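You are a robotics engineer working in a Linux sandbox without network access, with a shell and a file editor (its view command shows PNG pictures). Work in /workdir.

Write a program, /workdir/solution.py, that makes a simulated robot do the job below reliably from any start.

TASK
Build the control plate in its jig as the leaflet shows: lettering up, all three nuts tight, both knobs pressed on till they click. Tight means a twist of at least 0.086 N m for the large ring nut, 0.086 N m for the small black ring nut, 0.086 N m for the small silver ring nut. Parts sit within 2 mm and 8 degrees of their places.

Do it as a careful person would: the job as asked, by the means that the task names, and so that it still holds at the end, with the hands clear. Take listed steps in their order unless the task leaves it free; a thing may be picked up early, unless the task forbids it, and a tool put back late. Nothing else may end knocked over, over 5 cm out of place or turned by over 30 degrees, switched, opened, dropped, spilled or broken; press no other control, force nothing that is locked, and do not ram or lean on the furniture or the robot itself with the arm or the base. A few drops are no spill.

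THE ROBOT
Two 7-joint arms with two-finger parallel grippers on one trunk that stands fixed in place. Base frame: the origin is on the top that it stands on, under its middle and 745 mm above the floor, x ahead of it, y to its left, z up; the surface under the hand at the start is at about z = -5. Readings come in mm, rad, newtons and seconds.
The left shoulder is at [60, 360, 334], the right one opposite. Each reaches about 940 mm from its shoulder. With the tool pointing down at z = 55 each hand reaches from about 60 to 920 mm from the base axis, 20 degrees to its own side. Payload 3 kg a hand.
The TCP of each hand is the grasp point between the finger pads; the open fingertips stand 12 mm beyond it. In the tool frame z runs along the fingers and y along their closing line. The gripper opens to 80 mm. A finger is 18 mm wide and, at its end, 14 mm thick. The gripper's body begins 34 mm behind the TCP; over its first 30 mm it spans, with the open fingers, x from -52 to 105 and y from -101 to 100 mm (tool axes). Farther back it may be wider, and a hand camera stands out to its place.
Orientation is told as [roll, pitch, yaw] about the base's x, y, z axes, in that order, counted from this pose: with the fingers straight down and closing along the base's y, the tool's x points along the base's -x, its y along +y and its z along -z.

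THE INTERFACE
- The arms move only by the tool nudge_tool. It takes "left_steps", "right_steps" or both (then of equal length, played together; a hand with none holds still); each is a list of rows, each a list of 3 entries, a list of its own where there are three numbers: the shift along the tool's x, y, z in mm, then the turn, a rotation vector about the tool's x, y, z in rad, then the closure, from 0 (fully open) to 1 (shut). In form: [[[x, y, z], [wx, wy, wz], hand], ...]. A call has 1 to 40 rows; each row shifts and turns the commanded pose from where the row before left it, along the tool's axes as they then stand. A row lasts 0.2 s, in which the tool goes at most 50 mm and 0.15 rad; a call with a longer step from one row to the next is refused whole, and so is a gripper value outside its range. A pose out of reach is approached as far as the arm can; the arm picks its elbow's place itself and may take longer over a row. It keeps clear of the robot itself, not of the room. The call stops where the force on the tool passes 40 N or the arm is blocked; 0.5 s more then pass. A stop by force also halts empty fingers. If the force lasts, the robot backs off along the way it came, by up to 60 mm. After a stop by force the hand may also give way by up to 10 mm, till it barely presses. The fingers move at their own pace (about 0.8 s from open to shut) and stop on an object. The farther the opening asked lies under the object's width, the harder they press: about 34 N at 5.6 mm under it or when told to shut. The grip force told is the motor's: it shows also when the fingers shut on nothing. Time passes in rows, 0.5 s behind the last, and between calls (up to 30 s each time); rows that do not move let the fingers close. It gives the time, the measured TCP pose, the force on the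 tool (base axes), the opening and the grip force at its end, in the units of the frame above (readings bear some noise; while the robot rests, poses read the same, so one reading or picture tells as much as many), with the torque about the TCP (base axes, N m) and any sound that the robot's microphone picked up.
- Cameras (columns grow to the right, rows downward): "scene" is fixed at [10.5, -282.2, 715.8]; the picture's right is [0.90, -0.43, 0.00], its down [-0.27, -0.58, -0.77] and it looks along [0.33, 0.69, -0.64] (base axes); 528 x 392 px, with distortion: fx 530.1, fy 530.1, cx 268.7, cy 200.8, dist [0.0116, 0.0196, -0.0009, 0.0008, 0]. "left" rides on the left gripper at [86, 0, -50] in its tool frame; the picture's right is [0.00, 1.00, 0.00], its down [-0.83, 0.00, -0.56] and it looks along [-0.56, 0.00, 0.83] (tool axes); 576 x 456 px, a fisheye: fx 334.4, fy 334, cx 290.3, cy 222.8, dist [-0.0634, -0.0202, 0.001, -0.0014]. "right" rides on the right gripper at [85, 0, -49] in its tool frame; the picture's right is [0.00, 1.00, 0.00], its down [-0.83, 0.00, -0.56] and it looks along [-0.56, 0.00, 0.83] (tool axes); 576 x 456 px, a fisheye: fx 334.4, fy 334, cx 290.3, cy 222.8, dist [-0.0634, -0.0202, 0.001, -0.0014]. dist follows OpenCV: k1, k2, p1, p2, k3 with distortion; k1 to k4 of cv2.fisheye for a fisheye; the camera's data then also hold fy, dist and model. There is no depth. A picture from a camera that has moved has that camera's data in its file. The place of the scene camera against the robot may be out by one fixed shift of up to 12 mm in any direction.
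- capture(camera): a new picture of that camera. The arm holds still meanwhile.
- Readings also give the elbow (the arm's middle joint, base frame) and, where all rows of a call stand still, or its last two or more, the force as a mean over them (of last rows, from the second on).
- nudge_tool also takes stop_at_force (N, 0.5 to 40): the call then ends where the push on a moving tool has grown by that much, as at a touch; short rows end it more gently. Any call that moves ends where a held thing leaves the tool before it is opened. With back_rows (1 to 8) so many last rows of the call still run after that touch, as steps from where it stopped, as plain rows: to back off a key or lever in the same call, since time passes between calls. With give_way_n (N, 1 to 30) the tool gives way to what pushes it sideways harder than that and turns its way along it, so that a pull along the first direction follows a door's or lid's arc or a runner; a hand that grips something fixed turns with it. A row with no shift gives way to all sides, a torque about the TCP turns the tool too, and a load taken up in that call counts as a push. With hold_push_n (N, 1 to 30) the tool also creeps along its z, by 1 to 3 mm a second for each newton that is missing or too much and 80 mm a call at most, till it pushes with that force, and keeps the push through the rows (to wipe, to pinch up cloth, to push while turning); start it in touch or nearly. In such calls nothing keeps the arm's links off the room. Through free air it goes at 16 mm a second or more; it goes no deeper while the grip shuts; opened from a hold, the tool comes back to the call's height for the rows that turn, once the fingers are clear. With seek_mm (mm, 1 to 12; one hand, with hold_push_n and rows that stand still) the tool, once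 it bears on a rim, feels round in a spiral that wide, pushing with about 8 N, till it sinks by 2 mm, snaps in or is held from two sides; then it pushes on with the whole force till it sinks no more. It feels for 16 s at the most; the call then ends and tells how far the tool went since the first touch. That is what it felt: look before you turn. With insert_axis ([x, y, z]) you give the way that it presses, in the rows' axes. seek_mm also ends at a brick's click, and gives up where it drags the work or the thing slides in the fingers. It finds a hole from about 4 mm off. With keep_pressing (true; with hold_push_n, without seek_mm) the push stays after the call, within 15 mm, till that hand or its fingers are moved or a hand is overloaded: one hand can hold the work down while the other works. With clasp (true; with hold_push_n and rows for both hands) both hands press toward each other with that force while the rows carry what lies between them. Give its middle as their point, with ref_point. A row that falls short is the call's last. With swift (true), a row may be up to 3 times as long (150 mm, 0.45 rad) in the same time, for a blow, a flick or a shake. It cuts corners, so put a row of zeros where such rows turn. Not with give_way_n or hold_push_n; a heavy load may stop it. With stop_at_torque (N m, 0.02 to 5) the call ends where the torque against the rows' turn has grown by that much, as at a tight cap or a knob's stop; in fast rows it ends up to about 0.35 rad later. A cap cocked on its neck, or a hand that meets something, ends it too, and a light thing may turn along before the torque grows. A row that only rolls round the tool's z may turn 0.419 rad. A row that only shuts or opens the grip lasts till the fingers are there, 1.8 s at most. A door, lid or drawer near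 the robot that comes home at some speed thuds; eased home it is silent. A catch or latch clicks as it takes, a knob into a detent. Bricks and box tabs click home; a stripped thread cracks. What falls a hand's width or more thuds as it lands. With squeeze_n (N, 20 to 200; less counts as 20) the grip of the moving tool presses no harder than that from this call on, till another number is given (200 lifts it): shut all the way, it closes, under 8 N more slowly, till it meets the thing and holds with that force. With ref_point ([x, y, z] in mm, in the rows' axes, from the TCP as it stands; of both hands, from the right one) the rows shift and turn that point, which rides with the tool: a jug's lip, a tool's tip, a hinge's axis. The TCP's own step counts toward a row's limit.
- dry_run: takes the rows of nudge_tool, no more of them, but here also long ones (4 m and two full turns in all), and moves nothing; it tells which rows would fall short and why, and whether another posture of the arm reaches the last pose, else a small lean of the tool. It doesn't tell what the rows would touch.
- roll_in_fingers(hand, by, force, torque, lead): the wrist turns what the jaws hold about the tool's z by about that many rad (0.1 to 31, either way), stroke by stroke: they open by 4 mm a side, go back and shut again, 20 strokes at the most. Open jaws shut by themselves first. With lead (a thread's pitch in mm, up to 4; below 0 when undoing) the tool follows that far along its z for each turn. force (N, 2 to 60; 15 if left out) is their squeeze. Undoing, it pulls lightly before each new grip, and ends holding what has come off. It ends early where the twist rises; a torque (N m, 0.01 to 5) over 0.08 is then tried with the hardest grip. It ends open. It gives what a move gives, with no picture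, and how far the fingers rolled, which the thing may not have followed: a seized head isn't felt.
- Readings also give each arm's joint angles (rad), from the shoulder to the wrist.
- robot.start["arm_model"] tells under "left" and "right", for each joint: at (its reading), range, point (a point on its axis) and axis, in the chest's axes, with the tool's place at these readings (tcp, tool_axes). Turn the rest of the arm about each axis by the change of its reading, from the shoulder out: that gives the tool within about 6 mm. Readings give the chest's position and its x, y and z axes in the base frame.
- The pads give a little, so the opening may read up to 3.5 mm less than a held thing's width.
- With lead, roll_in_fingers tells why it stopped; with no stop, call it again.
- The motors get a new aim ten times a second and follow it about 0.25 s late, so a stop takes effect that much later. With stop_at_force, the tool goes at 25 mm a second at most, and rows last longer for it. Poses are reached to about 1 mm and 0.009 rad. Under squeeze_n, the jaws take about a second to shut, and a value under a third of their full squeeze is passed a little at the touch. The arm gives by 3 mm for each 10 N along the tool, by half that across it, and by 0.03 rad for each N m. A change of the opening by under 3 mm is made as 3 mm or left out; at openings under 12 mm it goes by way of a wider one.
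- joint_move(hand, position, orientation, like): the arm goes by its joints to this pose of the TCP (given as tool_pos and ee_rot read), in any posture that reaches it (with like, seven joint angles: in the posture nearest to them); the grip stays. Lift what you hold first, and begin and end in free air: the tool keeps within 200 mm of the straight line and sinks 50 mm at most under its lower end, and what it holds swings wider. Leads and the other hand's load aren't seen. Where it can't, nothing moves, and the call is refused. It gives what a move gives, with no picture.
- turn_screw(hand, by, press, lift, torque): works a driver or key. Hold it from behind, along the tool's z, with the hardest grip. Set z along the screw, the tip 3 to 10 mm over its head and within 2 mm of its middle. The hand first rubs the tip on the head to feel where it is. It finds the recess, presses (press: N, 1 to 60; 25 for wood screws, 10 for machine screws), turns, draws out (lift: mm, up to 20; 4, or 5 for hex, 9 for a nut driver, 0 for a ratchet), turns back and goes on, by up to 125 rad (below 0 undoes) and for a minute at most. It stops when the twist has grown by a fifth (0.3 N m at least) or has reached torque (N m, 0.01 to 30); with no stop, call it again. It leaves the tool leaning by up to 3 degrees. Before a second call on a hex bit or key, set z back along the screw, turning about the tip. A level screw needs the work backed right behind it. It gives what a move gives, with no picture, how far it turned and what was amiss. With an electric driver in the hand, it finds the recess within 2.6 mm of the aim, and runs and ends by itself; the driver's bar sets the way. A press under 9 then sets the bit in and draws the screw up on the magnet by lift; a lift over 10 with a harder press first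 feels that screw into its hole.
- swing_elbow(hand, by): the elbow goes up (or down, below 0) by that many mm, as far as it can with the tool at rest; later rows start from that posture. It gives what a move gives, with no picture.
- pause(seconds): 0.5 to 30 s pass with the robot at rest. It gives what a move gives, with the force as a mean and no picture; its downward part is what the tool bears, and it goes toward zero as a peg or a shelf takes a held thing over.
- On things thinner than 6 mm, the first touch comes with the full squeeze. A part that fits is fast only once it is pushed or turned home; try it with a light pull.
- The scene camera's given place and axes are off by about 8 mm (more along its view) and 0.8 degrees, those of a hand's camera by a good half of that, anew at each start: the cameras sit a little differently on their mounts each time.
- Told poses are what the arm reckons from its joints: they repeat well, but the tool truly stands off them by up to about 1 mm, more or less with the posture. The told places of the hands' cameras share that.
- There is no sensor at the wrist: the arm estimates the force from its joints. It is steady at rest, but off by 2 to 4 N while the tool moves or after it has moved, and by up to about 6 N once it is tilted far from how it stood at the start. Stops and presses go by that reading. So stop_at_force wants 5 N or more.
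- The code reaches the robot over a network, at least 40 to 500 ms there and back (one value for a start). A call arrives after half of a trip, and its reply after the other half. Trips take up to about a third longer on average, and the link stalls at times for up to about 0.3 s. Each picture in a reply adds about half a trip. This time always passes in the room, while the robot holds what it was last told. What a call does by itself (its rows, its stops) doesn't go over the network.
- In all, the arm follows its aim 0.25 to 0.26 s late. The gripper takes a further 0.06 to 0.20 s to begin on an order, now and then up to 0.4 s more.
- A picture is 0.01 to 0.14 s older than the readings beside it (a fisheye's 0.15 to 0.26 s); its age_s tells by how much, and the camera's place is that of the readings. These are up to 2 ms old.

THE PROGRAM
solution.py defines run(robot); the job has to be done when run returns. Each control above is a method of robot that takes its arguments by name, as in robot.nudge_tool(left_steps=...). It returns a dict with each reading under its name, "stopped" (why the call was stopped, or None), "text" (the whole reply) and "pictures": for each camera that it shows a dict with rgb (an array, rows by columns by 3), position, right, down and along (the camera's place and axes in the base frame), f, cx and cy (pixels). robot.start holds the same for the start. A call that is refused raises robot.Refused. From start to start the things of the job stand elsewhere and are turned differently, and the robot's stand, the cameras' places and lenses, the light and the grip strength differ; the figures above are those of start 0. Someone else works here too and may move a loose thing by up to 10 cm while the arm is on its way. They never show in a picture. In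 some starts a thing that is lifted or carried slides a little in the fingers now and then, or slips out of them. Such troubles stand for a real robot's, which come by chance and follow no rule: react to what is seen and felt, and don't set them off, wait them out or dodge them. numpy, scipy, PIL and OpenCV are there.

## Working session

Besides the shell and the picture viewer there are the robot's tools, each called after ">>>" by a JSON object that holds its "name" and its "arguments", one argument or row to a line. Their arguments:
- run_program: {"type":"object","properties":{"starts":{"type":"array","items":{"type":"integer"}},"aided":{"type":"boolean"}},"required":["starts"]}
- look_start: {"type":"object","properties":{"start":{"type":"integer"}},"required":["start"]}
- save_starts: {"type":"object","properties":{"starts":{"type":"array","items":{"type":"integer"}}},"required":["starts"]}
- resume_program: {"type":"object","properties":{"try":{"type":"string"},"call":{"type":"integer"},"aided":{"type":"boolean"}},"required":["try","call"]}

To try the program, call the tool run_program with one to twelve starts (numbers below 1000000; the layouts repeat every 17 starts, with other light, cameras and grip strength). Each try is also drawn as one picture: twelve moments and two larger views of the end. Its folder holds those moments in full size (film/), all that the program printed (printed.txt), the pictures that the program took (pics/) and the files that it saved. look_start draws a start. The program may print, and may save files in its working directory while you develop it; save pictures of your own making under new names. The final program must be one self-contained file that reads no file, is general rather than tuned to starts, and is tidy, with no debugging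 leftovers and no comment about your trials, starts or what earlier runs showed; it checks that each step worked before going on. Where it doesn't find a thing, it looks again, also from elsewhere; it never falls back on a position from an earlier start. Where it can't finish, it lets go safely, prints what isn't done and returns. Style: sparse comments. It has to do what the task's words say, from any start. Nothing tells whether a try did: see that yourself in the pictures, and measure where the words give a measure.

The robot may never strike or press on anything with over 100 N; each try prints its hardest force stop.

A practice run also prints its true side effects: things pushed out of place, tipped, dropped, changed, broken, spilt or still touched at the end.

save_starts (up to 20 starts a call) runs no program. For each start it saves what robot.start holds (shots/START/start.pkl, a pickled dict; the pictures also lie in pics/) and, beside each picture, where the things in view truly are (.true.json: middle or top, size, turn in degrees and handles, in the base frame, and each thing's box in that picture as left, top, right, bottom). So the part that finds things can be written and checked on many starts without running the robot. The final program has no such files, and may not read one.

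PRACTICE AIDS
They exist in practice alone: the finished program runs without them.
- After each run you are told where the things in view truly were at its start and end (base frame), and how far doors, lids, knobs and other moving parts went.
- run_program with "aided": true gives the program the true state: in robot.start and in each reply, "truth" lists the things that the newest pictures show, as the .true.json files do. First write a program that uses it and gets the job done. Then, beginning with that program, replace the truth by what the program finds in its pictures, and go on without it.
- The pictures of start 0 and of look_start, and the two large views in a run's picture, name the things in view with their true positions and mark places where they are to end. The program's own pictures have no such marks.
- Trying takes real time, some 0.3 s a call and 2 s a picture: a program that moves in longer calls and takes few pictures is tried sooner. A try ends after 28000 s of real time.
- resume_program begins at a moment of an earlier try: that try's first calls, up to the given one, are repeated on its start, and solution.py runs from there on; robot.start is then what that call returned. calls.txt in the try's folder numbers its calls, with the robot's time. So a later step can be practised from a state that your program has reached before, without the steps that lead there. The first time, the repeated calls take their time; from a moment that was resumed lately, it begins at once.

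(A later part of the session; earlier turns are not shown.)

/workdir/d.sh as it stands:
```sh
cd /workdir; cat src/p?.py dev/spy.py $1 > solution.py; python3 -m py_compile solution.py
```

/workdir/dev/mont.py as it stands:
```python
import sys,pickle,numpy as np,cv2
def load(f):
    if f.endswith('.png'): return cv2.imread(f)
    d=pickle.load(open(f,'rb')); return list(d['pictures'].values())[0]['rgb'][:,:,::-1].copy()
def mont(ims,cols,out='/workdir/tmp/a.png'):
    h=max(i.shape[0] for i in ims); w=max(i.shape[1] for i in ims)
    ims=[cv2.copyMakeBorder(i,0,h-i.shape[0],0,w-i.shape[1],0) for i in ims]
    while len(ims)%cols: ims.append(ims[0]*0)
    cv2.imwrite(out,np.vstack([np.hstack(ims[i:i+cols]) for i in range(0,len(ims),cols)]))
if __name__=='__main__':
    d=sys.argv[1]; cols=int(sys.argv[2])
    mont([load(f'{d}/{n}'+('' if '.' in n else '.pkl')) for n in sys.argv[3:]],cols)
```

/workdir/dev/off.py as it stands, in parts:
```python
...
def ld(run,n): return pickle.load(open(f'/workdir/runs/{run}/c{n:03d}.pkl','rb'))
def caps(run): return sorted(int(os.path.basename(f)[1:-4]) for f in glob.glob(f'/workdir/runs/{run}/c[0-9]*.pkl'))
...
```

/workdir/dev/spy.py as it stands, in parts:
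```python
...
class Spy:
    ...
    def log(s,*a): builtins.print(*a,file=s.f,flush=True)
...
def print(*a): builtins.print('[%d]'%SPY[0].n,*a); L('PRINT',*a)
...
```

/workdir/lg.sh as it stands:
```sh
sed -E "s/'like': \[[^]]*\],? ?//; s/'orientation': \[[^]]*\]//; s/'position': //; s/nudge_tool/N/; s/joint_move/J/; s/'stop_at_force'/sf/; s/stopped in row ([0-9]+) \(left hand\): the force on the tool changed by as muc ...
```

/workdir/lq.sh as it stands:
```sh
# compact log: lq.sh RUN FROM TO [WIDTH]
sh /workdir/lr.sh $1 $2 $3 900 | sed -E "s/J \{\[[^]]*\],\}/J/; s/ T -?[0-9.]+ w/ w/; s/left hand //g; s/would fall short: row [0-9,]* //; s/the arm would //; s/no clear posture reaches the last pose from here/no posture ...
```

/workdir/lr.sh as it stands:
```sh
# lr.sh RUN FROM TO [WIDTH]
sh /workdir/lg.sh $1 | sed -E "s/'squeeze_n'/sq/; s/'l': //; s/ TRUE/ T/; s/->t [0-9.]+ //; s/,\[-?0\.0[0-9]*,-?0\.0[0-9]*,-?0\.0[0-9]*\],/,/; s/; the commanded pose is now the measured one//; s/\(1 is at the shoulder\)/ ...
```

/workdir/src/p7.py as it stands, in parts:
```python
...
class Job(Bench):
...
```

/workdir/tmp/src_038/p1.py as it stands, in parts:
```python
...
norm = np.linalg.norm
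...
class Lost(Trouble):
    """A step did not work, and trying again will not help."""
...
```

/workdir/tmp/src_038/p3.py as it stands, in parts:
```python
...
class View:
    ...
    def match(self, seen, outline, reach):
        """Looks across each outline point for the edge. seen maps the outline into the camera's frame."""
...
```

```bash
cd /workdir && cat > tmp/x2.py <<'E'
_persist=Job.persist
def _p(job,step,part):
    if part.kind=='nut': raise Lost('end of test')
    return _persist(job,step,part)
Job.persist=_p
E
sh d.sh tmp/x2.py; sh lg.sh 038_start175 | grep -aE "PLAN|PRINT|BUILT" | head -24 | cut -c1-200
```

```text
   ## PLAN toggle switch cost 0.9 w 13.0 dare 0 [ 1. -0. 28.] (163 617 39 y97 l-10) (223 619 39 y67 l-10) False [-240.   10.    0.] tilt 0
   ## PLAN toggle switch cost 7.0 w 11.3 dare 0 [-0. -1. 40.] (222 621 52 y126 l-10) (235 433 61 y157 l-10) True [-52.   0.  10.] tilt 0
   ## BUILT toggle switch 
   ## PLAN blue pot cost 5.0 w 17.6 dare 0 [-0.  1. 28.] (320 273 39 y-27 l-10) (243 381 49 y-173 l-10) True [ 0.  0. 10.] tilt 0
   ## BUILT blue pot 
   ## PLAN green pot cost 0.9 w 7.8 dare 0 [-6.  0. 36.] (379 565 13 y-0 l0) (231 574 26 y-24 l0) False [-211.  -19.    9.] tilt 90
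   ## PLAN green pot cost 5.0 w 7.8 dare 0 [-5.  0. 38.] (232 574 26 y157 l-15) (274 328 68 y-53 l75) False [52. 23. 19.] tilt 0
   ## PRINT Trying again: a part slipped in the fingers.
   ## PRINT Trying again: the hand cannot get at the green pot.
   ## PRINT Trying again: the hand cannot get at the green pot.
   ## PLAN green pot cost 2.6 w 23.5 dare 0 [ 6. -3. 21.] (371 387 12 y-24 l-0) (326 257 26 y-47 l-0) False [148.  83.   9.] tilt 90
   ## PLAN green pot cost 4.0 w 7.8 dare 0 [ 6. -0. 38.] (317 271 26 y-47 l-15) (278 301 68 y-53 l75) False [78. 23. 19.] tilt 0
   ## PRINT Trying again: a part slipped in the fingers.
   ## PLAN green pot cost 8.3 w 6.0 dare 0 [ 5.  0. 47.] (310 277 26 y-45 l-15) (335 196 58 y97 l75) False [200.  70.   0.] tilt 0
   ## PLAN green pot cost 4.3 w 17.6 dare 0 [-0.  1. 28.] (332 191 41 y23 l-10) (249 329 49 y-173 l-10) True [52.  0. 10.] tilt 0
   ## BUILT green pot 
   ## PLAN plate cost 14.9 w 35.8 dare 0 [60.  0.  8.] (275 525 27 y97 l-20) (249 321 54 y97 l-20) True [ 0.  0. 35.] tilt 0
   ## PRINT Trying again: the arm finds no way to [249. 322.  89.].
   ## PLAN plate cost 15.0 w 35.8 dare 0 [60.  0.  8.] (275 524 28 y-83 l20) (249 321 54 y-83 l20) True [ 0.  0. 35.] tilt 0
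   ## PRINT Trying again: the arm finds no way to [249. 321.  89.].
   ## PLAN plate cost 16.7 w 35.8 dare 7 [53.  0. 10.] (275 532 29 y-84 l30) (248 328 56 y-83 l30) True [ 0.  0. 35.] tilt 0
   ## BUILT plate 
   ## PLAN large nut cost 14.5 w 18.3 dare 0 [ 3.  4. 13.] (219 235 31 y157 l-0) (239 436 61 y-128 l0) True [-52.   0.  37.] tilt 0
   ## BUILT large nut 
```

>>> {"name": "run_program", "arguments": {
  "starts": [177,194,211,192],
  "aided": true
}}

```text
start 177: the program ran to its end; ended at 991 s after 566 calls; force stops 0; side effects: none; picture: runs/040_start177/film.png
truly, at the start (base frame, mm): toggle switch middle [194.0, 629.0, 39.0], turned -87.0 degrees; blue volume pot middle [125.0, 508.0, 21.0], turned 76.0 degrees; green tone pot middle [143.0, 238.0, 21.0], turned 73.0 degrees; brass control plate middle [295.0, 587.0, 21.0], turned -87.0 degrees; large ring nut middle [216.0, 245.0, 23.0], turned -87.0 degrees; small black ring nut middle [218.0, 193.0, 23.0], turned -87.0 degrees; black dome knob middle [302.0, 218.0, 29.0], turned -87.0 degrees; small silver ring nut middle [220.0, 141.0, 23.0], turned -87.0 degrees; cream dome knob middle [304.0, 162.0, 29.0], turned -87.0 degrees; control plate leaflet middle [498.0, 322.0, 132.0], turned -80.0 degrees; alloy jig middle [254.0, 386.0, 23.0], turned -87.0 degrees; control plate work board middle [254.0, 386.0, 13.0], turned -87.0 degrees; double-coil pickup leaflet middle [534.0, -192.0, 132.0], turned -87.0 degrees; black bobbin middle [305.0, 28.0, 19.0], turned -87.0 degrees; bar magnet middle [327.0, -71.0, 22.0], turned -87.0 degrees; steel keeper bar middle [270.0, -73.0, 22.0], turned -87.0 degrees
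truly, at the end (base frame, mm): toggle switch middle [252.0, 439.0, 49.0], turned -88.0 degrees; blue volume pot middle [251.0, 387.0, 45.0], turned -88.0 degrees; green tone pot middle [253.0, 335.0, 45.0], turned -88.0 degrees; brass control plate middle [255.0, 387.0, 49.0], turned -88.0 degrees; large ring nut middle [216.0, 245.0, 23.0], turned -87.0 degrees; small black ring nut middle [218.0, 193.0, 23.0], turned -88.0 degrees; black dome knob middle [302.0, 218.0, 29.0], turned -87.0 degrees; small silver ring nut middle [220.0, 141.0, 23.0], turned -87.0 degrees; cream dome knob middle [304.0, 162.0, 29.0], turned -87.0 degrees; control plate leaflet middle [498.0, 322.0, 132.0], turned -80.0 degrees; alloy jig middle [254.0, 387.0, 23.0], turned -88.0 degrees; control plate work board middle [255.0, 386.0, 13.0], turned -87.0 degrees; double-coil pickup leaflet middle [534.0, -192.0, 132.0], turned -87.0 degrees
[298] Trying again: a part slipped in the fingers.
[325] Trying again: the hand cannot get at the plate.
[353] Trying again: the hand cannot get at the plate.
[449] Trying again: a straight move is out of reach.
[470] Trying again: the hand cannot get at the plate.
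[481] Trying again: the hand cannot get at the plate.
[550] Stopped: end of test. Not fitted: large nut, black nut, silver nut, black knob, cream knob.
[560] real 1024 s

start 194: the program ran to its end; ended at 632 s after 404 calls; force stops 0; side effects: none; picture: runs/040_start194/film.png
truly, at the start (base frame, mm): toggle switch middle [193.0, 629.0, 30.0], turned -87.0 degrees; green tone pot middle [143.0, 238.0, 12.0], turned 73.0 degrees; brass control plate middle [295.0, 588.0, 12.0], turned -87.0 degrees; large ring nut middle [216.0, 245.0, 14.0], turned -87.0 degrees; small black ring nut middle [218.0, 193.0, 14.0], turned -87.0 degrees; black dome knob middle [302.0, 218.0, 20.0], turned -87.0 degrees; small silver ring nut middle [220.0, 141.0, 14.0], turned -87.0 degrees; cream dome knob middle [304.0, 163.0, 20.0], turned -87.0 degrees; control plate leaflet middle [498.0, 322.0, 123.0], turned -80.0 degrees; alloy jig middle [254.0, 387.0, 14.0], turned -87.0 degrees; control plate work board middle [254.0, 387.0, 4.0], turned -87.0 degrees; double-coil pickup leaflet middle [534.0, -192.0, 123.0], turned -87.0 degrees; black bobbin middle [305.0, 28.0, 10.0], turned -87.0 degrees
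truly, at the end (base frame, mm): toggle switch middle [252.0, 438.0, 40.0], turned -87.0 degrees; brass control plate middle [255.0, 386.0, 40.0], turned -87.0 degrees; large ring nut middle [216.0, 245.0, 14.0], turned -87.0 degrees; small black ring nut middle [218.0, 193.0, 14.0], turned -87.0 degrees; black dome knob middle [302.0, 218.0, 20.0], turned -87.0 degrees; small silver ring nut middle [220.0, 141.0, 14.0], turned -87.0 degrees; cream dome knob middle [304.0, 163.0, 20.0], turned -87.0 degrees; control plate leaflet middle [498.0, 322.0, 123.0], turned -80.0 degrees; alloy jig middle [254.0, 386.0, 14.0], turned -87.0 degrees; control plate work board middle [254.0, 387.0, 4.0], turned -87.0 degrees; double-coil pickup leaflet middle [534.0, -192.0, 123.0], turned -87.0 degrees
[185] Trying again: a straight move fell short.
[388] Stopped: end of test. Not fitted: large nut, black nut, silver nut, black knob, cream knob.
[399] real 613 s

start 211: the program ran to its end; ended at 524 s after 316 calls; force stops 0; side effects: none; picture: runs/040_start211/film.png
truly, at the start (base frame, mm): toggle switch middle [193.0, 629.0, 35.0], turned -87.0 degrees; blue volume pot middle [125.0, 508.0, 17.0], turned 76.0 degrees; green tone pot middle [143.0, 238.0, 17.0], turned 73.0 degrees; brass control plate middle [295.0, 588.0, 17.0], turned -87.0 degrees; large ring nut middle [216.0, 245.0, 19.0], turned -87.0 degrees; small black ring nut middle [218.0, 193.0, 19.0], turned -87.0 degrees; black dome knob middle [302.0, 218.0, 25.0], turned -87.0 degrees; small silver ring nut middle [220.0, 141.0, 19.0], turned -87.0 degrees; cream dome knob middle [304.0, 163.0, 25.0], turned -87.0 degrees; double-coil pickup leaflet middle [534.0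, -192.0, 127.0], turned -87.0 degrees; control plate leaflet middle [498.0, 322.0, 127.0], turned -80.0 degrees; bar magnet middle [327.0, -71.0, 17.0], turned -87.0 degrees; black bobbin middle [305.0, 28.0, 14.0], turned -87.0 degrees; alloy jig middle [254.0, 387.0, 18.0], turned -87.0 degrees; control plate work board middle [254.0, 387.0, 9.0], turned -87.0 degrees; steel keeper bar middle [270.0, -73.0, 17.0], turned -87.0 degrees
truly, at the end (base frame, mm): toggle switch middle [252.0, 438.0, 45.0], turned -88.0 degrees; blue volume pot middle [251.0, 386.0, 41.0], turned -88.0 degrees; green tone pot middle [253.0, 334.0, 41.0], turned -88.0 degrees; brass control plate middle [255.0, 387.0, 45.0], turned -87.0 degrees; large ring nut middle [216.0, 245.0, 19.0], turned -87.0 degrees; small black ring nut middle [218.0, 193.0, 19.0], turned -87.0 degrees; black dome knob middle [302.0, 218.0, 25.0], turned -87.0 degrees; small silver ring nut middle [220.0, 141.0, 19.0], turned -87.0 degrees; cream dome knob middle [304.0, 163.0, 25.0], turned -87.0 degrees; control plate leaflet middle [498.0, 322.0, 127.0], turned -80.0 degrees; alloy jig middle [254.0, 387.0, 18.0], turned -87.0 degrees; control plate work board middle [254.0, 387.0, 9.0], turned -87.0 degrees; double-coil pickup leaflet middle [534.0, -192.0, 127.0], turned -87.0 degrees
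[303] Stopped: end of test. Not fitted: large nut, black nut, silver nut, black knob, cream knob.
[313] real 515 s

start 192: the program ran to its end; ended at 873 s after 554 calls; force stops 0; side effects: none; picture: runs/040_start192/film.png
truly, at the start (base frame, mm): toggle switch middle [163.0, 619.0, 39.0], turned -83.0 degrees; blue volume pot middle [324.0, 271.0, 35.0], turned 63.0 degrees; green tone pot middle [364.0, 561.0, 8.0], turned 166.0 degrees; brass control plate middle [268.0, 585.0, 21.0], turned -83.0 degrees; large ring nut middle [214.0, 237.0, 23.0], turned -83.0 degrees; small black ring nut middle [220.0, 185.0, 23.0], turned -83.0 degrees; black dome knob middle [302.0, 217.0, 29.0], turned -83.0 degrees; small silver ring nut middle [226.0, 134.0, 23.0], turned -83.0 degrees; cream dome knob middle [309.0, 162.0, 29.0], turned -83.0 degrees; control plate leaflet middle [515.0, 411.0, 132.0], turned -89.0 degrees; double-coil pickup leaflet middle [564.0, -174.0, 132.0], turned -83.0 degrees; alloy jig middle [242.0, 381.0, 22.0], turned -83.0 degrees; control plate work board middle [242.0, 381.0, 13.0], turned -83.0 degrees; bar magnet middle [348.0, -69.0, 22.0], turned -83.0 degrees; black bobbin middle [320.0, 28.0, 19.0], turned -83.0 degrees
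truly, at the end (base frame, mm): toggle switch middle [245.0, 453.0, 49.0], turned -83.0 degrees; blue volume pot middle [248.0, 401.0, 45.0], turned -83.0 degrees; green tone pot middle [252.0, 368.0, 41.0], turned 70.0 degrees; brass control plate middle [251.0, 401.0, 50.0], turned -83.0 degrees; large ring nut middle [224.0, 256.0, 23.0], turned -83.0 degrees; small black ring nut middle [230.0, 204.0, 23.0], turned -83.0 degrees; black dome knob middle [312.0, 237.0, 29.0], turned -83.0 degrees; small silver ring nut middle [236.0, 153.0, 23.0], turned -83.0 degrees; cream dome knob middle [319.0, 181.0, 29.0], turned -83.0 degrees; control plate leaflet middle [515.0, 411.0, 132.0], turned -89.0 degrees; alloy jig middle [252.0, 401.0, 22.0], turned -83.0 degrees; control plate work board middle [252.0, 401.0, 13.0], turned -83.0 degrees; double-coil pickup leaflet middle [564.0, -174.0, 132.0], turned -83.0 degrees; mounting ring middle [287.0, -351.0, 22.0], turned -83.0 degrees; black bobbin middle [320.0, 28.0, 19.0], turned -83.0 degrees
[314] Trying again: a part slipped in the fingers.
[462] Trying again: a straight move is out of reach.
[539] Stopped: end of test. Not fitted: large nut, black nut, silver nut, black knob, cream knob.
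[553] real 888 s
```

```bash
cd /workdir && sh lg.sh 040_start192 | grep -aE "PLAN|PRINT|BUILT|## jig|over_seat|SEEN|seen" | sed 's/np.float64//g' | cut -c1-200
```

```text
   ## seen blue pot c21 0.66 [320.8 273.2  13.3] yaw 63.0 tilt 0.0 TRUE [324.0,271.0,35.0] y63.0 t0 [13.0,57.0]
   ## seen green pot c31 0.72 [342.4 565.    7.8] yaw -176.9 tilt 90.1 TRUE [364.0,561.0,8.0] y166.0 t90 [-1.0,17.0]
   ## PLAN toggle switch cost 0.9 w 13.0 dare 0 [ 1. -0. 28.] (162 618 41 y97 l-10) (222 620 41 y67 l-10) False [-240.   10.    0.] tilt 0
   ## seen toggle switch c42 0.74 [163.1 618.6  12.9] yaw -82.9 tilt 0.0 TRUE [163.0,619.0,39.0] y-83.0 t0 [13.0,65.0]
   ## seen toggle switch c80 0.78 [222.1 620.   12.7] yaw -111.9 tilt 0.2 TRUE [222.0,620.0,39.0] y-113.0 t0 [13.0,65.0]
   ## PLAN toggle switch cost 7.1 w 11.3 dare 0 [-0. -1. 40.] (222 621 53 y128 l-10) (234 433 63 y157 l-10) True [-52.   0.  10.] tilt 0
   ## seen toggle switch c90 0.57 [221.2 620.5  12.5] yaw -113.7 tilt 0.2 TRUE [222.0,620.0,39.0] y-113.0 t0 [13.0,65.0]
   ## jig [0.4,0.9,-0.0,0.0,0.0,-0.1] 0.91
   ## jig [0.1,0.9,-0.1,0.0,0.0,-0.1] 0.91
   ## over_seat toggle switch score 0.54 proud 0.1
   ## seen toggle switch c124 0.54 [235.4 432.8  22.8] yaw -82.6 tilt 0.8 TRUE [236.0,433.0,49.0] y-83.0 t0 [23.0,75.0]
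   ## BUILT toggle switch TRUE [236.0,433.0,49.0] y-83.0 t0 [23.0,75.0]
   ## PLAN blue pot cost 5.1 w 17.6 dare 0 [-0.  1. 28.] (320 274 41 y-27 l-10) (242 382 51 y-173 l-10) True [ 0.  0. 10.] tilt 0
   ## seen blue pot c170 0.78 [321.  273.2  13. ] yaw 63.2 tilt 0.1 TRUE [324.0,271.0,35.0] y63.0 t0 [13.0,57.0]
   ## jig [0.1,1.4,0.4,-0.0,0.0,-0.1] 0.83
   ## jig [-0.1,1.3,-0.1,-0.0,0.0,-0.1] 0.86
   ## over_seat blue pot score 0.75 proud 0.3
   ## seen blue pot c209 0.75 [242.4 381.7  22.9] yaw -83.6 tilt 0.2 TRUE [239.0,381.0,45.0] y-83.0 t0 [23.0,67.0]
   ## BUILT blue pot TRUE [239.0,381.0,45.0] y-83.0 t0 [23.0,67.0]
   ## PLAN green pot cost 0.9 w 7.8 dare 0 [-6. -0. 36.] (378 565 14 y-1 l0) (230 574 28 y-24 l0) False [-211.  -19.    9.] tilt 90
   ## seen green pot c221 0.66 [341.7 564.9   8.3] yaw 174.9 tilt 90.0 TRUE [364.0,561.0,8.0] y166.0 t90 [-1.0,17.0]
   ## seen green pot c252 0.64 [195.8 588.8  21.8] yaw 42.8 tilt 89.9 TRUE [215.0,577.0,22.0] y164.0 t90 [13.0,31.0]
   ## PLAN green pot cost 5.0 w 7.8 dare 0 [-5.  0. 38.] (230 574 27 y156 l-15) (273 328 69 y-53 l75) False [52. 23. 19.] tilt 0
   ## seen green pot c263 0.69 [196.6 589.1  21.8] yaw 49.4 tilt 89.9 TRUE [215.0,577.0,22.0] y164.0 t90 [13.0,31.0]
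   ## seen green pot c286 0.65 [270.6 331.9  32.5] yaw 124.6 tilt 0.2 TRUE [274.0,334.0,54.0] y126.0 t0 [32.0,76.0]
   ## PLAN green pot cost 7.4 w 17.6 dare 0 [ 0.  0. 28.] (271 332 61 y35 l0) (247 330 51 y-173 l0) True [52.  0. 10.] tilt 0
   ## seen green pot c297 0.77 [270.9 331.3  32.2] yaw 125.7 tilt 0.2 TRUE [274.0,334.0,54.0] y126.0 t0 [32.0,76.0]
   ## PRINT Trying again: a part slipped in the fingers.
   ## seen green pot c324 0.73 [305.5 323.8  12.5] yaw 176.6 tilt 0.2 TRUE [306.0,328.0,35.0] y175.0 t0 [13.0,57.0]
   ## PLAN green pot cost 6.1 w 7.8 dare 0 [ 0.  1. 39.] (305 322 51 y87 l-10) (249 330 62 y-173 l-10) True [52.  0. 10.] tilt 0
   ## seen green pot c332 0.73 [306.  324.8  12.7] yaw 175.2 tilt 0.2 TRUE [306.0,328.0,35.0] y175.0 t0 [13.0,57.0]
   ## jig [-0.2,1.4,0.1,-0.0,0.0,-0.0] 0.84
   ## jig [-0.2,1.2,-0.2,-0.0,0.0,-0.1] 0.81
   ## jig [-0.3,0.6,-0.1,-0.0,0.0,0.1] 0.84
   ## over_seat green pot score 0.69 proud 0.7
   ## seen green pot c379 0.69 [248.1 330.4  23.4] yaw -83.4 tilt 0.6 TRUE [244.0,330.0,45.0] y-83.0 t0 [23.0,67.0]
   ## BUILT green pot TRUE [244.0,330.0,45.0] y-83.0 t0 [23.0,67.0]
   ## PLAN plate cost 18.4 w 35.8 dare 0 [65. -0.  9.] (275 520 29 y97 l-20) (249 317 57 y97 l-20) True [ 0.  0. 35.] tilt 0
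   ## seen plate c390 0.84 [267.3 585.   19.9] yaw -83.1 tilt 0.0 TRUE [268.0,585.0,21.0] y-83.0 t0 [20.0,22.0]
   ## jig [0.9,0.5,0.3,0.0,-0.0,-0.0] 0.82
   ## jig [0.6,0.4,0.1,0.0,0.0,-0.0] 0.82
   ## PRINT Trying again: a straight move is out of reach.
   ## seen plate c474 0.83 [267.2 583.8  19.8] yaw -82.4 tilt 0.2 TRUE [267.0,584.0,21.0] y-83.0 t0 [20.0,22.0]
   ## PLAN plate cost 18.5 w 35.8 dare 0 [65.  0.  9.] (276 519 29 y-82 l20) (249 317 57 y-83 l20) True [ 0.  0. 35.] tilt 0
   ## seen plate c494 0.83 [267.  584.   20.2] yaw -82.4 tilt 0.2 TRUE [267.0,584.0,21.0] y-83.0 t0 [20.0,22.0]
   ## jig [-0.0,0.0,-0.0,-0.0,-0.0,-0.0] 0.84
   ## jig [0.3,0.2,0.2,0.0,-0.0,0.0] 0.91
   ## over_seat plate score 0.85 proud 1.8
   ## seen plate c539 0.85 [251.1 401.3  49.4] yaw -82.5 tilt 0.9 TRUE [251.0,401.0,50.0] y-83.0 t1 [48.0,53.0]
   ## BUILT plate TRUE [251.0,401.0,50.0] y-83.0 t1 [48.0,53.0]
   ## PRINT Stopped: end of test. Not fitted: large nut,black nut,silver nut,black knob,cream knob.
   ## PRINT real 888 s
```

View /workdir/runs/040_start192/film.png

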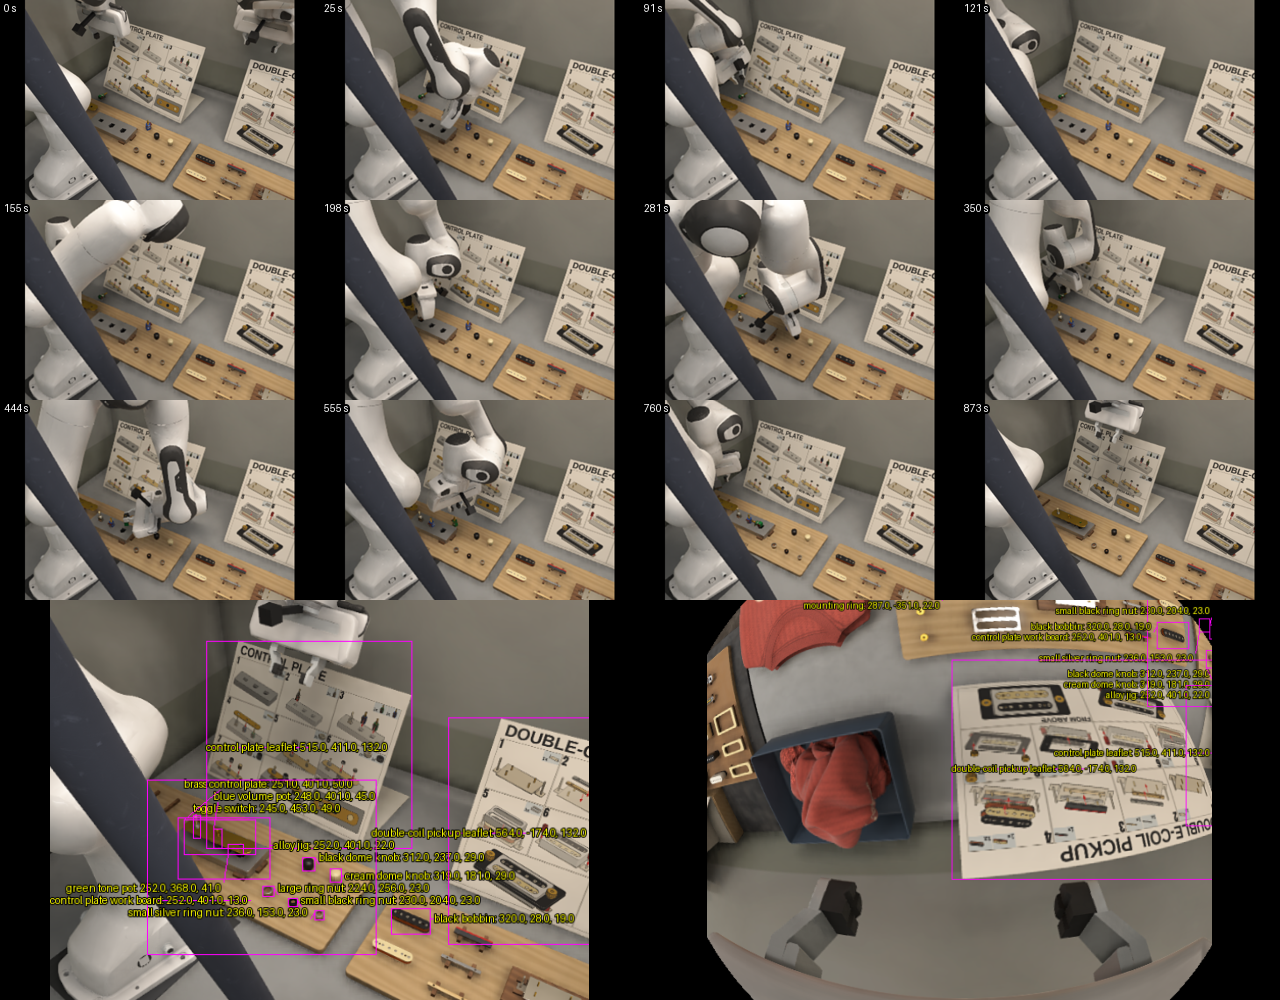

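```bash
cd /workdir && sh lq.sh 040_start192 412 528 215 | sed -E 's/ q \[[^]]*\]//' | awk 'NR<42 || /alloy|jig|hand|stop|TOUCH/'; python3 - <<'E'
exec(open('/workdir/dev/off.py').read())
run='040_start192'
for n in caps(run):
    if n>375:
        t={t['name']:t for t in ld(run,n)['truth']}
        print(n,[(k[:5],t[k]['centre'],t[k]['tilt']) for k in ('control plate work board','green tone pot') if k in t])
E
```

```text
413 N {sf: 12,(1,[1.8,-0.5,1.1],1.0)} p [249.4,316.4,90.1] [-0.004,-0.358,1.693] F [1.5,-0.4,-2.3] w 35.5 27.2
415 N {sf: 6,(13,[5.2,-0.0,13.5],1.0)} p [249.3,315.0,75.7] [-0.002,-0.356,1.7] F [1.1,0.6,-2.3] w 35.5 26.7
417 N {sf: 6,(4,[1.0,-0.2,3.5],1.0)} p [249.0,316.0,72.1] [0.002,-0.349,1.698] F [0.5,0.4,-1.2] w 35.5 27.3
419 N {sf: 6,(3,[1.0,-0.2,2.4],1.0)} p [248.9,316.0,69.4] [0.002,-0.349,1.698] F [-0.3,-0.1,-1.5] w 35.5 27.0
421 N {sf: 6,(2,[0.8,-0.3,1.8],1.0)} p [249.8,315.8,67.8] [0.002,-0.349,1.698] F [1.0,0.5,-3.2] w 35.5 26.7
423 N {sf: 6,(16,[6.6,0.1,18.0],1.0)} p [249.9,316.0,65.5] [0.002,-0.351,1.698] F [1.8,1.1,0.5] w 35.5 27.6 TOUCH 5
425 N {sf: 12,(7,[-8.8,0.3,-24.7],1.0)} p [249.4,315.9,91.5] [0.002,-0.349,1.698] F [2.0,0.5,-3.6] w 35.5 26.5
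   ## in hand plate [0.1,0.0,-0.1,-0.0,0.0,0.0] [(0.67),(0.55),(0.56),(0.26)]
   ## jig [0.6,0.4,0.1,0.0,0.0,-0.0] 0.82
428 N {sf: 12,(1,[0.6,0.1,2.0],1.0)} p [249.3,316.1,89.8] [-0.003,-0.351,1.693] F [-0.4,-0.6,-2.6] w 35.5 26.9
430 N {sf: 6,(12,[5.0,-0.0,13.5],1.0)} p [249.4,316.5,75.5] [-0.002,-0.349,1.695] F [0.4,-1.2,-1.7] w 35.5 26.8
432 N {sf: 6,(4,[1.5,0.0,3.3],1.0)} p [249.7,316.0,72.2] [-0.002,-0.349,1.695] F [1.3,-0.6,-3.0] w 35.5 27.0
434 N {sf: 6,(3,[0.9,0.1,2.5],1.0)} p [249.6,316.1,69.9] [-0.002,-0.349,1.695] F [-0.3,0.8,-1.3] w 35.5 26.2
436 N {sf: 6,(2,[0.8,0.1,2.1],1.0)} p [249.5,315.8,67.7] [-0.002,-0.349,1.695] F [1.6,1.3,-0.4] w 35.5 27.2
438 N {sf: 6,(16,[6.5,0.0,18.0],1.0)} p [249.9,316.0,55.4] [-0.001,-0.351,1.694] F [0.6,-1.9,0.1] w 35.5 27.3 TOUCH 13
   ## in hand plate [-1.0,-0.1,1.0,0.1,8.1,0.1] [(0.54),(0.65),(0.33),(0.64)]
440 N {sf: 12,(36,[-1.3,0.4,0.0],[0.0,0.142,0.0],1.0)} p [250.0,315.7,55.9] [0.002,-0.23,1.714] F [2.8,2.2,0.1] w 35.7 26.7
   ## in hand plate [-0.4,0.1,0.4,0.1,6.4,0.1] [(0.28),(0.76),(0.32),(0.34)]
442 dry {(3,[-8.5,0.5,-33.8],[0.007,0.132,0.023],1.0)} (row 1: meet the robot's body; short by 9.0 mm and 0.035 rad; no posture; turn [-0.035,0.262,0.017])
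443 dry {(3,[-8.5,0.5,-33.8],[0.007,0.132,0.023],1.0)} (row 1: meet the robot's body; short by 9.0 mm and 0.035 rad; no posture; turn [-0.035,0.262,0.017])
444 dry {(2,[-4.7,0.3,-16.8],1.0)} (row 1: meet the robot's body; short by 5.0 mm and 0.017 rad; no posture; turn [-0.209,0.157,0.035])
445 dry {(2,[-4.7,0.3,-16.8],1.0)} (row 1: meet the robot's body; short by 5.0 mm and 0.017 rad; no posture; turn [-0.209,0.157,0.035])
446 dry {(1,[-2.5,0.1,-8.4],1.0)} (row 1: meet the robot's body; short by 5.0 mm and 0.017 rad; no posture; turn [-0.209,0.157,0.035])
447 dry {(1,[-2.5,0.1,-8.4],1.0)} (row 1: meet the robot's body; short by 5.0 mm and 0.017 rad; no posture; turn [-0.209,0.157,0.035])
449 N {sf: 12,(2,[-1.2,0.1,-4.2],1.0)} p [249.6,316.0,59.4] [0.003,-0.206,1.71] F [1.1,0.4,-1.1] w 35.5 27.2
450 dry {(1,[-1.2,-0.0,-4.5],1.0)} (row 1: meet the robot's body; short by 5.0 mm and 0.017 rad; no posture; turn [-0.209,0.157,0.035])
451 dry {(1,[-1.2,-0.0,-4.5],1.0)} (row 1: meet the robot's body; short by 5.0 mm and 0.017 rad; no posture; turn [-0.209,0.157,0.035])
452 N {sq: 34,(2,[0,0,0],[0,0,0],1.0)} p [249.5,316.1,59.4] [0.005,-0.207,1.71] F [1.0,0.4,-1.1] w 35.5 27.3
453 dry {(1,[-0.9,0.0,-4.2],1.0)} (row 1: meet the robot's body; short by 4.0 mm and 0.0 rad; another posture of the arm reaches the last pose)
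454 dry {(1,[-0.9,0.0,-4.2],1.0)} (row 1: meet the robot's body; short by 4.0 mm and 0.0 rad; another posture of the arm reaches the last pose)
455 J p [274.7,520.7,124.3] [0.0,-0.346,1.688] F [0.1,0.4,-0.8] w 35.7 27.0
457 N {sf: 12,(13,[17.9,-0.2,48.8],1.0)} p [275.2,519.9,72.6] [-0.003,-0.354,1.691] F [0.0,-0.7,-2.7] w 35.7 26.9
459 N {sf: 7,(39,[15.6,0.0,43.3],1.0)} p [275.4,519.8,27.5] [0.0,-0.353,1.691] F [0.0,1.1,-0.6] w 35.7 26.8 TOUCH 39
460 N {sq: 200,(2,[0,0,0],[0,0,0],0.39)} p [275.3,519.8,27.5] [0.0,-0.353,1.69] F [0.1,0.8,-0.3] w 48.8 0.0
462 N {sf: 12,(8,[0.0,0.0,-30.0],0.39)} p [276.1,510.2,56.2] [0.0,-0.353,1.69] F [0.6,0.7,-3.0] w 48.8 0.0
   ## PRINT Trying again: a straight move is out of reach.
464 N {sf: 12,(13,[-17.7,-0.0,-48.1],0.39)} p [276.7,510.1,107.6] [-0.002,-0.353,1.69] F [2.5,-0.7,-2.9] w 48.8 0.1
465 J p [388.5,535.0,148.1] [-0.243,-0.324,1.266] F [0.5,0.2,0.3] w 48.8 0.2
466 J p [430.4,539.1,156.1] [-0.374,-0.169,0.909] F [0.3,1.4,-1.8] w 48.8 0.2
467 J p [363.3,543.6,150.7] [-0.26,0.119,0.576] F [2.2,2.4,-0.6] w 48.8 0.0
468 J p [311.2,541.0,164.9] [0.0,0.346,0.525] F [1.6,0.8,-2.1] w 48.8 0.1
   ## in hand plate [0.3,0.1,-0.7,0.1,0.1,-0.2] [(0.83),(0.83),(0.83),(0.82)]
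   ## jig [-0.0,0.0,-0.0,-0.0,-0.0,-0.0] 0.84
379 [('contr', [242.0, 381.0, 13.0], 0), ('green', [244.0, 330.0, 45.0], 0)]
390 [('contr', [242.0, 381.0, 13.0], 0), ('green', [244.0, 330.0, 45.0], 0)]
411 [('contr', [242.0, 381.0, 13.0], 0), ('green', [244.0, 330.0, 45.0], 0)]
426 [('contr', [242.0, 381.0, 13.0], 0), ('green', [245.0, 329.0, 45.0], 0)]
439 [('contr', [242.0, 381.0, 13.0], 0), ('green', [245.0, 329.0, 45.0], 2)]
441 [('contr', [242.0, 381.0, 13.0], 0), ('green', [245.0, 328.0, 46.0], 4)]
470 [('contr', [252.0, 401.0, 13.0], 0), ('green', [252.0, 368.0, 41.0], 90)]
474 [('contr', [252.0, 401.0, 13.0], 0), ('green', [252.0, 368.0, 41.0], 90)]
479 [('contr', [252.0, 401.0, 13.0], 0), ('green', [252.0, 368.0, 41.0], 90)]
494 [('contr', [252.0, 401.0, 13.0], 0), ('green', [252.0, 368.0, 41.0], 90)]
519 [('contr', [252.0, 401.0, 13.0], 0), ('green', [252.0, 368.0, 41.0], 90)]
522 [('contr', [252.0, 401.0, 13.0], 0), ('green', [252.0, 368.0, 41.0], 90)]
535 [('contr', [252.0, 401.0, 13.0], 0), ('green', [252.0, 368.0, 41.0], 90)]
539 [('contr', [252.0, 401.0, 13.0], 0), ('green', [252.0, 368.0, 41.0], 90)]
553 [('contr', [252.0, 401.0, 13.0], 0), ('green', [252.0, 368.0, 41.0], 90)]
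```

```bash
cd /workdir && for s in 177 194 211; do echo == $s; sh lg.sh 040_start$s | grep -aE "PLAN plate|PRINT|BUILT plate|hand plate|seat plate|(SEEN|seen) plate|seek|\(36,|## jig" | sed 's/np.float64//g' | sed -E 's/.insert_axis[^}]*\}//; s/ T -?[0-9.]+ w.*q \[[^]]*\]//' | awk '/PLAN plate/{f=1} f' | cut -c1-170; done; sh lq.sh 040_start177 283 300 200
```

```text
== 177
   ## PLAN plate cost 13.2 w 35.8 dare 0 [-54.   0.   7.] (293 641 27 y93 l-0) (251 440 54 y93 l-0) True [ 0.  0. 35.] tilt 0
   ## seen plate c284 0.89 [295.1 586.7  19.1] yaw -87.6 tilt 0.0 TRUE [295.0,587.0,21.0] y-87.0 t0 [20.0,22.0]
   ## PRINT Trying again: a part slipped in the fingers.
   ## seen plate c308 0.7 [269.2 593.2  20.4] yaw -86.0 tilt 18.3 TRUE [269.0,594.0,20.0] y-86.0 t17 [13.0,27.0]
   ## PRINT Trying again: the hand cannot get at the plate.
   ## seen plate c335 0.59 [259.8 588.9  19.4] yaw -87.7 tilt 15.0 TRUE [260.0,590.0,18.0] y-87.0 t13 [13.0,23.0]
   ## PRINT Trying again: the hand cannot get at the plate.
   ## seen plate c364 0.77 [255.4 587.6  14.6] yaw -87.7 tilt 0.1 TRUE [255.0,588.0,14.0] y-87.0 t0 [13.0,15.0]
   ## PLAN plate cost 19.1 w 35.8 dare 0 [-54.   0.  11.] (253 642 25 y92 l0) (251 440 58 y93 l-0) True [ 0.  0. 35.] tilt 0
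   ## seen plate c378 0.82 [255.2 586.2  13.2] yaw -87.7 tilt 0.1 TRUE [255.0,588.0,14.0] y-87.0 t0 [13.0,15.0]
   ## in hand plate [0.3,-0.1,-0.6,-0.0,-0.0,-0.3] [(0.82),(0.83),(0.47),(0.28)] TRUE [253.0,387.0,84.0] y-88.0 t0 [82.0,85.0]
   ## jig [-0.8,2.1,-0.1,0.0,0.0,-0.3] 0.97
   ## in hand plate [1.8,0.1,1.0,-0.0,-9.6,0.2] [(0.8),(0.58),(0.27),(0.31)] TRUE [255.0,388.0,60.0] y-87.0 t10 [45.0,74.0]
416 N {sf: 12,'l': (36,[2.0,-0.2,2.0],[-0.003,-0.172,0.003],1.0)} ->t 725.1 p [253.3,441.3,60.4] [0.002,-0.057,1.611] F [0.9,-2.4,1.0] TOUCH 13
   ## in hand plate [0.6,0.0,0.2,-0.0,-2.2,-0.1] [(0.82),(0.48),(0.34),(0.21)] TRUE [255.0,389.0,58.0] y-88.0 t9 [45.0,71.0]
   ## in hand plate [-0.1,0.1,0.1,-0.0,0.1,-0.1] [(0.87),(0.28),(0.49),(0.3)] TRUE [255.0,387.0,84.0] y-87.0 t0 [82.0,85.0]
   ## jig [-0.7,2.3,0.6,0.0,0.0,-0.4] 0.93
   ## PRINT Trying again: a straight move is out of reach.
   ## seen plate c465 0.64 [256.6 587.2  18.5] yaw -86.9 tilt 13.3 TRUE [256.0,588.0,18.0] y-87.0 t11 [13.0,22.0]
   ## PRINT Trying again: the hand cannot get at the plate.
   ## PRINT Trying again: the hand cannot get at the plate.
   ## seen plate c494 0.68 [256.5 585.1  14.9] yaw -87.1 tilt 0.3 TRUE [255.0,588.0,14.0] y-87.0 t0 [13.0,15.0]
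   ## PLAN plate cost 18.9 w 35.8 dare 0 [-54.   0.  11.] (254 639 25 y93 l0) (251 440 58 y93 l-0) True [ 0.  0. 35.] tilt 0
   ## seen plate c507 0.83 [256.2 586.1  13.3] yaw -87.3 tilt 0.4 TRUE [255.0,588.0,14.0] y-87.0 t0 [13.0,15.0]
   ## in hand plate [-0.1,-0.1,-0.3,-0.0,0.1,-0.0] [(0.85),(0.85),(0.84),(0.29)] TRUE [253.0,386.0,84.0] y-88.0 t0 [83.0,85.0]
   ## jig [-0.5,1.9,-0.2,0.0,0.0,-0.3] 0.98
   ## in hand plate [-0.0,0.0,0.1,0.0,-0.1,-0.1] [(0.79),(0.44),(0.53),(0.27)] TRUE [255.0,387.0,49.0] y-88.0 t0 [48.0,51.0]
   ## jig [-1.4,1.1,-0.5,0.0,0.0,-0.3] 0.92
   ## over_seat plate score 0.93 proud 1.2
   ## seen plate c550 0.93 [255.2 387.7  48.1] yaw -87.8 tilt 1.0 TRUE [255.0,387.0,49.0] y-88.0 t0 [48.0,50.0]
   ## BUILT plate TRUE [255.0,387.0,49.0] y-88.0 t0 [48.0,50.0]
   ## PRINT Stopped: end of test. Not fitted: large nut,black nut,silver nut,black knob,cream knob.
   ## PRINT real 1024 s
== 194
   ## PLAN plate cost 13.4 w 35.8 dare 0 [-54.   0.   7.] (292 641 18 y93 l0) (251 440 46 y93 l0) True [ 0.  0. 35.] tilt 0
   ## seen plate c345 0.89 [295.9 586.7  10.5] yaw -87.4 tilt 0.0 TRUE [295.0,588.0,12.0] y-87.0 t0 [11.0,13.0]
   ## in hand plate [0.1,0.1,-0.0,0.0,0.1,-0.3] [(0.73),(0.35),(0.57),(0.34)] TRUE [253.0,387.0,76.0] y-88.0 t0 [75.0,77.0]
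   ## jig [0.6,1.6,-0.3,0.0,0.0,-0.2] 0.97
   ## in hand plate [-0.2,-0.2,0.3,-0.0,-0.2,0.0] [(0.74),(0.55),(0.33),(0.24)] TRUE [255.0,387.0,40.0] y-87.0 t0 [39.0,42.0]
   ## jig [0.2,1.2,0.3,0.0,0.0,0.1] 0.91
   ## over_seat plate score 0.91 proud 1.3
   ## seen plate c388 0.91 [254.9 385.6  40.1] yaw -87.2 tilt 1.0 TRUE [255.0,386.0,40.0] y-87.0 t0 [39.0,41.0]
   ## BUILT plate TRUE [255.0,386.0,40.0] y-87.0 t0 [39.0,41.0]
   ## PRINT Stopped: end of test. Not fitted: large nut,black nut,silver nut,black knob,cream knob.
   ## PRINT real 613 s
== 211
   ## PLAN plate cost 12.6 w 35.8 dare 0 [-54.   0.   7.] (293 642 22 y93 l0) (251 441 50 y93 l0) True [ 0.  0. 35.] tilt 0
   ## seen plate c265 0.92 [295.4 586.9  15.4] yaw -87.6 tilt 0.1 TRUE [295.0,588.0,17.0] y-87.0 t0 [16.0,18.0]
   ## in hand plate [0.3,0.1,0.0,0.0,0.0,-0.2] [(0.79),(0.57),(0.61),(0.23)] TRUE [254.0,387.0,80.0] y-88.0 t0 [78.0,81.0]
   ## jig [0.5,0.3,-0.1,0.0,0.0,-0.1] 0.98
   ## in hand plate [-0.1,-0.1,0.1,-0.0,-0.1,0.1] [(0.74),(0.4),(0.39),(0.22)] TRUE [255.0,386.0,45.0] y-88.0 t0 [44.0,46.0]
   ## jig [0.3,0.4,-0.6,0.0,0.0,-0.0] 0.92
   ## over_seat plate score 0.93 proud 1.2
   ## seen plate c303 0.93 [254.4 386.5  43.6] yaw -87.5 tilt 0.6 TRUE [255.0,387.0,45.0] y-87.0 t0 [44.0,46.0]
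   ## BUILT plate TRUE [255.0,387.0,45.0] y-87.0 t0 [44.0,46.0]
   ## PRINT Stopped: end of test. Not fitted: large nut,black nut,silver nut,black knob,cream knob.
   ## PRINT real 515 s
283 N {sf: 12,(15,[-0.3,-0.2,57.9],0.39)} p [292.8,641.4,45.9] [0.004,-0.007,1.615] F [1.8,-1.8,-0.8] w 48.8 0.0 q [-2.62,-0.66,2.04,2.67,1.36,0.59,-0.19]
   ## seen plate c284 0.89 [295.1 586.7  19.1] yaw -87.6 tilt 0.0
286 N {sf: 7,(20,[0.7,0.0,23.7],0.39)} p [292.4,641.5,24.8] [0.004,-0.007,1.615] F [1.4,-1.8,0.5] w 48.8 0.1 q [-2.61,-0.81,2.06,2.63,1.51,0.69,-0.26] TOUCH 20
287 N {(1,[-0.0,0.0,-0.3],0.39)} p [292.4,641.5,24.8] [0.004,-0.007,1.615] F [1.4,-1.7,0.4] w 48.8 0.0 q [-2.61,-0.81,2.06,2.63,1.52,0.69,-0.26]
288 N {sq: 34,(2,[0,0,0],[0,0,0],1.0)} p [292.3,641.5,24.9] [0.004,-0.007,1.615] F [1.3,-1.7,0.4] w 35.2 32.2 q [-2.61,-0.81,2.06,2.63,1.51,0.69,-0.26]
290 N {sf: 12,(4,[-0.1,0.1,-14.0],1.0)} p [292.5,640.9,39.0] [0.004,-0.007,1.615] F [0.8,-0.5,-1.8] w 35.2 32.1 q [-2.57,-0.78,2.0,2.66,1.46,0.69,-0.23]
292 N {sf: 12,(17,[-0.5,0.3,-65.9],1.0)} p [292.7,640.8,105.5] [0.0,0.002,1.616] F [0.0,-1.9,-1.9] w 35.2 32.4 q [-2.31,-0.71,1.66,2.73,1.21,0.77,-0.08]
294 N {sf: 12,(7,[18.4,16.9,0.2],1.0)} p [277.0,622.3,105.7] [0.007,-0.003,1.614] F [-0.1,0.0,0.4] w 23.6 0.1 q [-2.21,-0.71,1.61,2.8,1.23,0.76,-0.08] stopped in row 7 (left hand): the held thing left
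295 N {sq: 34,(2,[0,0,0],[0,0,0],1.0)} p [277.0,622.4,105.7] [0.007,-0.003,1.614] F [-0.1,0.0,0.4] w 0.0 7.5 q [-2.21,-0.71,1.61,2.8,1.23,0.76,-0.08]
296 N {sq: 200,(2,[0,0,0],[0,0,0],0.84)} p [277.0,622.4,105.7] [0.007,-0.003,1.614] F [-0.2,0.0,0.4] w 12.8 0.0 q [-2.21,-0.71,1.61,2.8,1.23,0.76,-0.08]
298 N {sf: 12,(8,[0.0,-0.0,-30.0],0.84)} p [277.0,621.9,134.8] [0.007,-0.005,1.614] F [0.0,-2.0,0.5] w 12.8 0.1 q [-2.09,-0.75,1.45,2.82,1.13,0.84,-0.03]
   ## PRINT Trying again: a part slipped in the fingers.
299 J p [285.7,572.9,120.3] [0.049,0.134,1.298] F [-1.0,-2.0,0.1] w 12.8 0.0 q [-1.98,-0.65,1.44,2.84,0.98,0.87,-0.16]
300 J p [314.3,592.3,164.4] [0.054,0.287,-0.211] F [0.7,-1.9,0.6] w 12.8 0.1 q [-1.42,-0.3,0.82,2.8,-0.04,0.71,-0.82]
```

```bash
cd /workdir && cat > dev/lowj.py <<'E'
import re,glob,sys,numpy as np
for f in sorted(glob.glob('/workdir/runs/0[34]*/log.txt')):
    last=None; out=[]
    for l in open(f,errors='ignore'):
        m=re.match(r'(\d+) (\w+) .*->t \S+ p (\[[^]]*\]) (\[[^]]*\]).* w (\S+) (\S+)',l)
        if not m: continue
        p=np.array(eval(m[3]))
        if last is not None and m[2]=='joint_move' and last[2]<80 and np.linalg.norm(p-last)>15: out.append((m[1],last.round().tolist(),m[6]))
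        last=p
    if out: print(f[14:-8],out)
E
python3 dev/lowj.py
```

```text
030_start14 [('156', [291.0, 231.0, 79.0], '22.6')]
032_start31 [('146', [291.0, 232.0, 78.0], '22.5')]
034_start33 [('132', [340.0, 206.0, 67.0], '0.1')]
038_start178 [('76', [137.0, 449.0, 50.0], '0.1')]
038_start183 [('778', [309.0, 206.0, 75.0], '0.0')]
040_start192 [('192', [292.0, 348.0, 75.0], '26.7'), ('455', [250.0, 316.0, 59.0], '27.0')]
```

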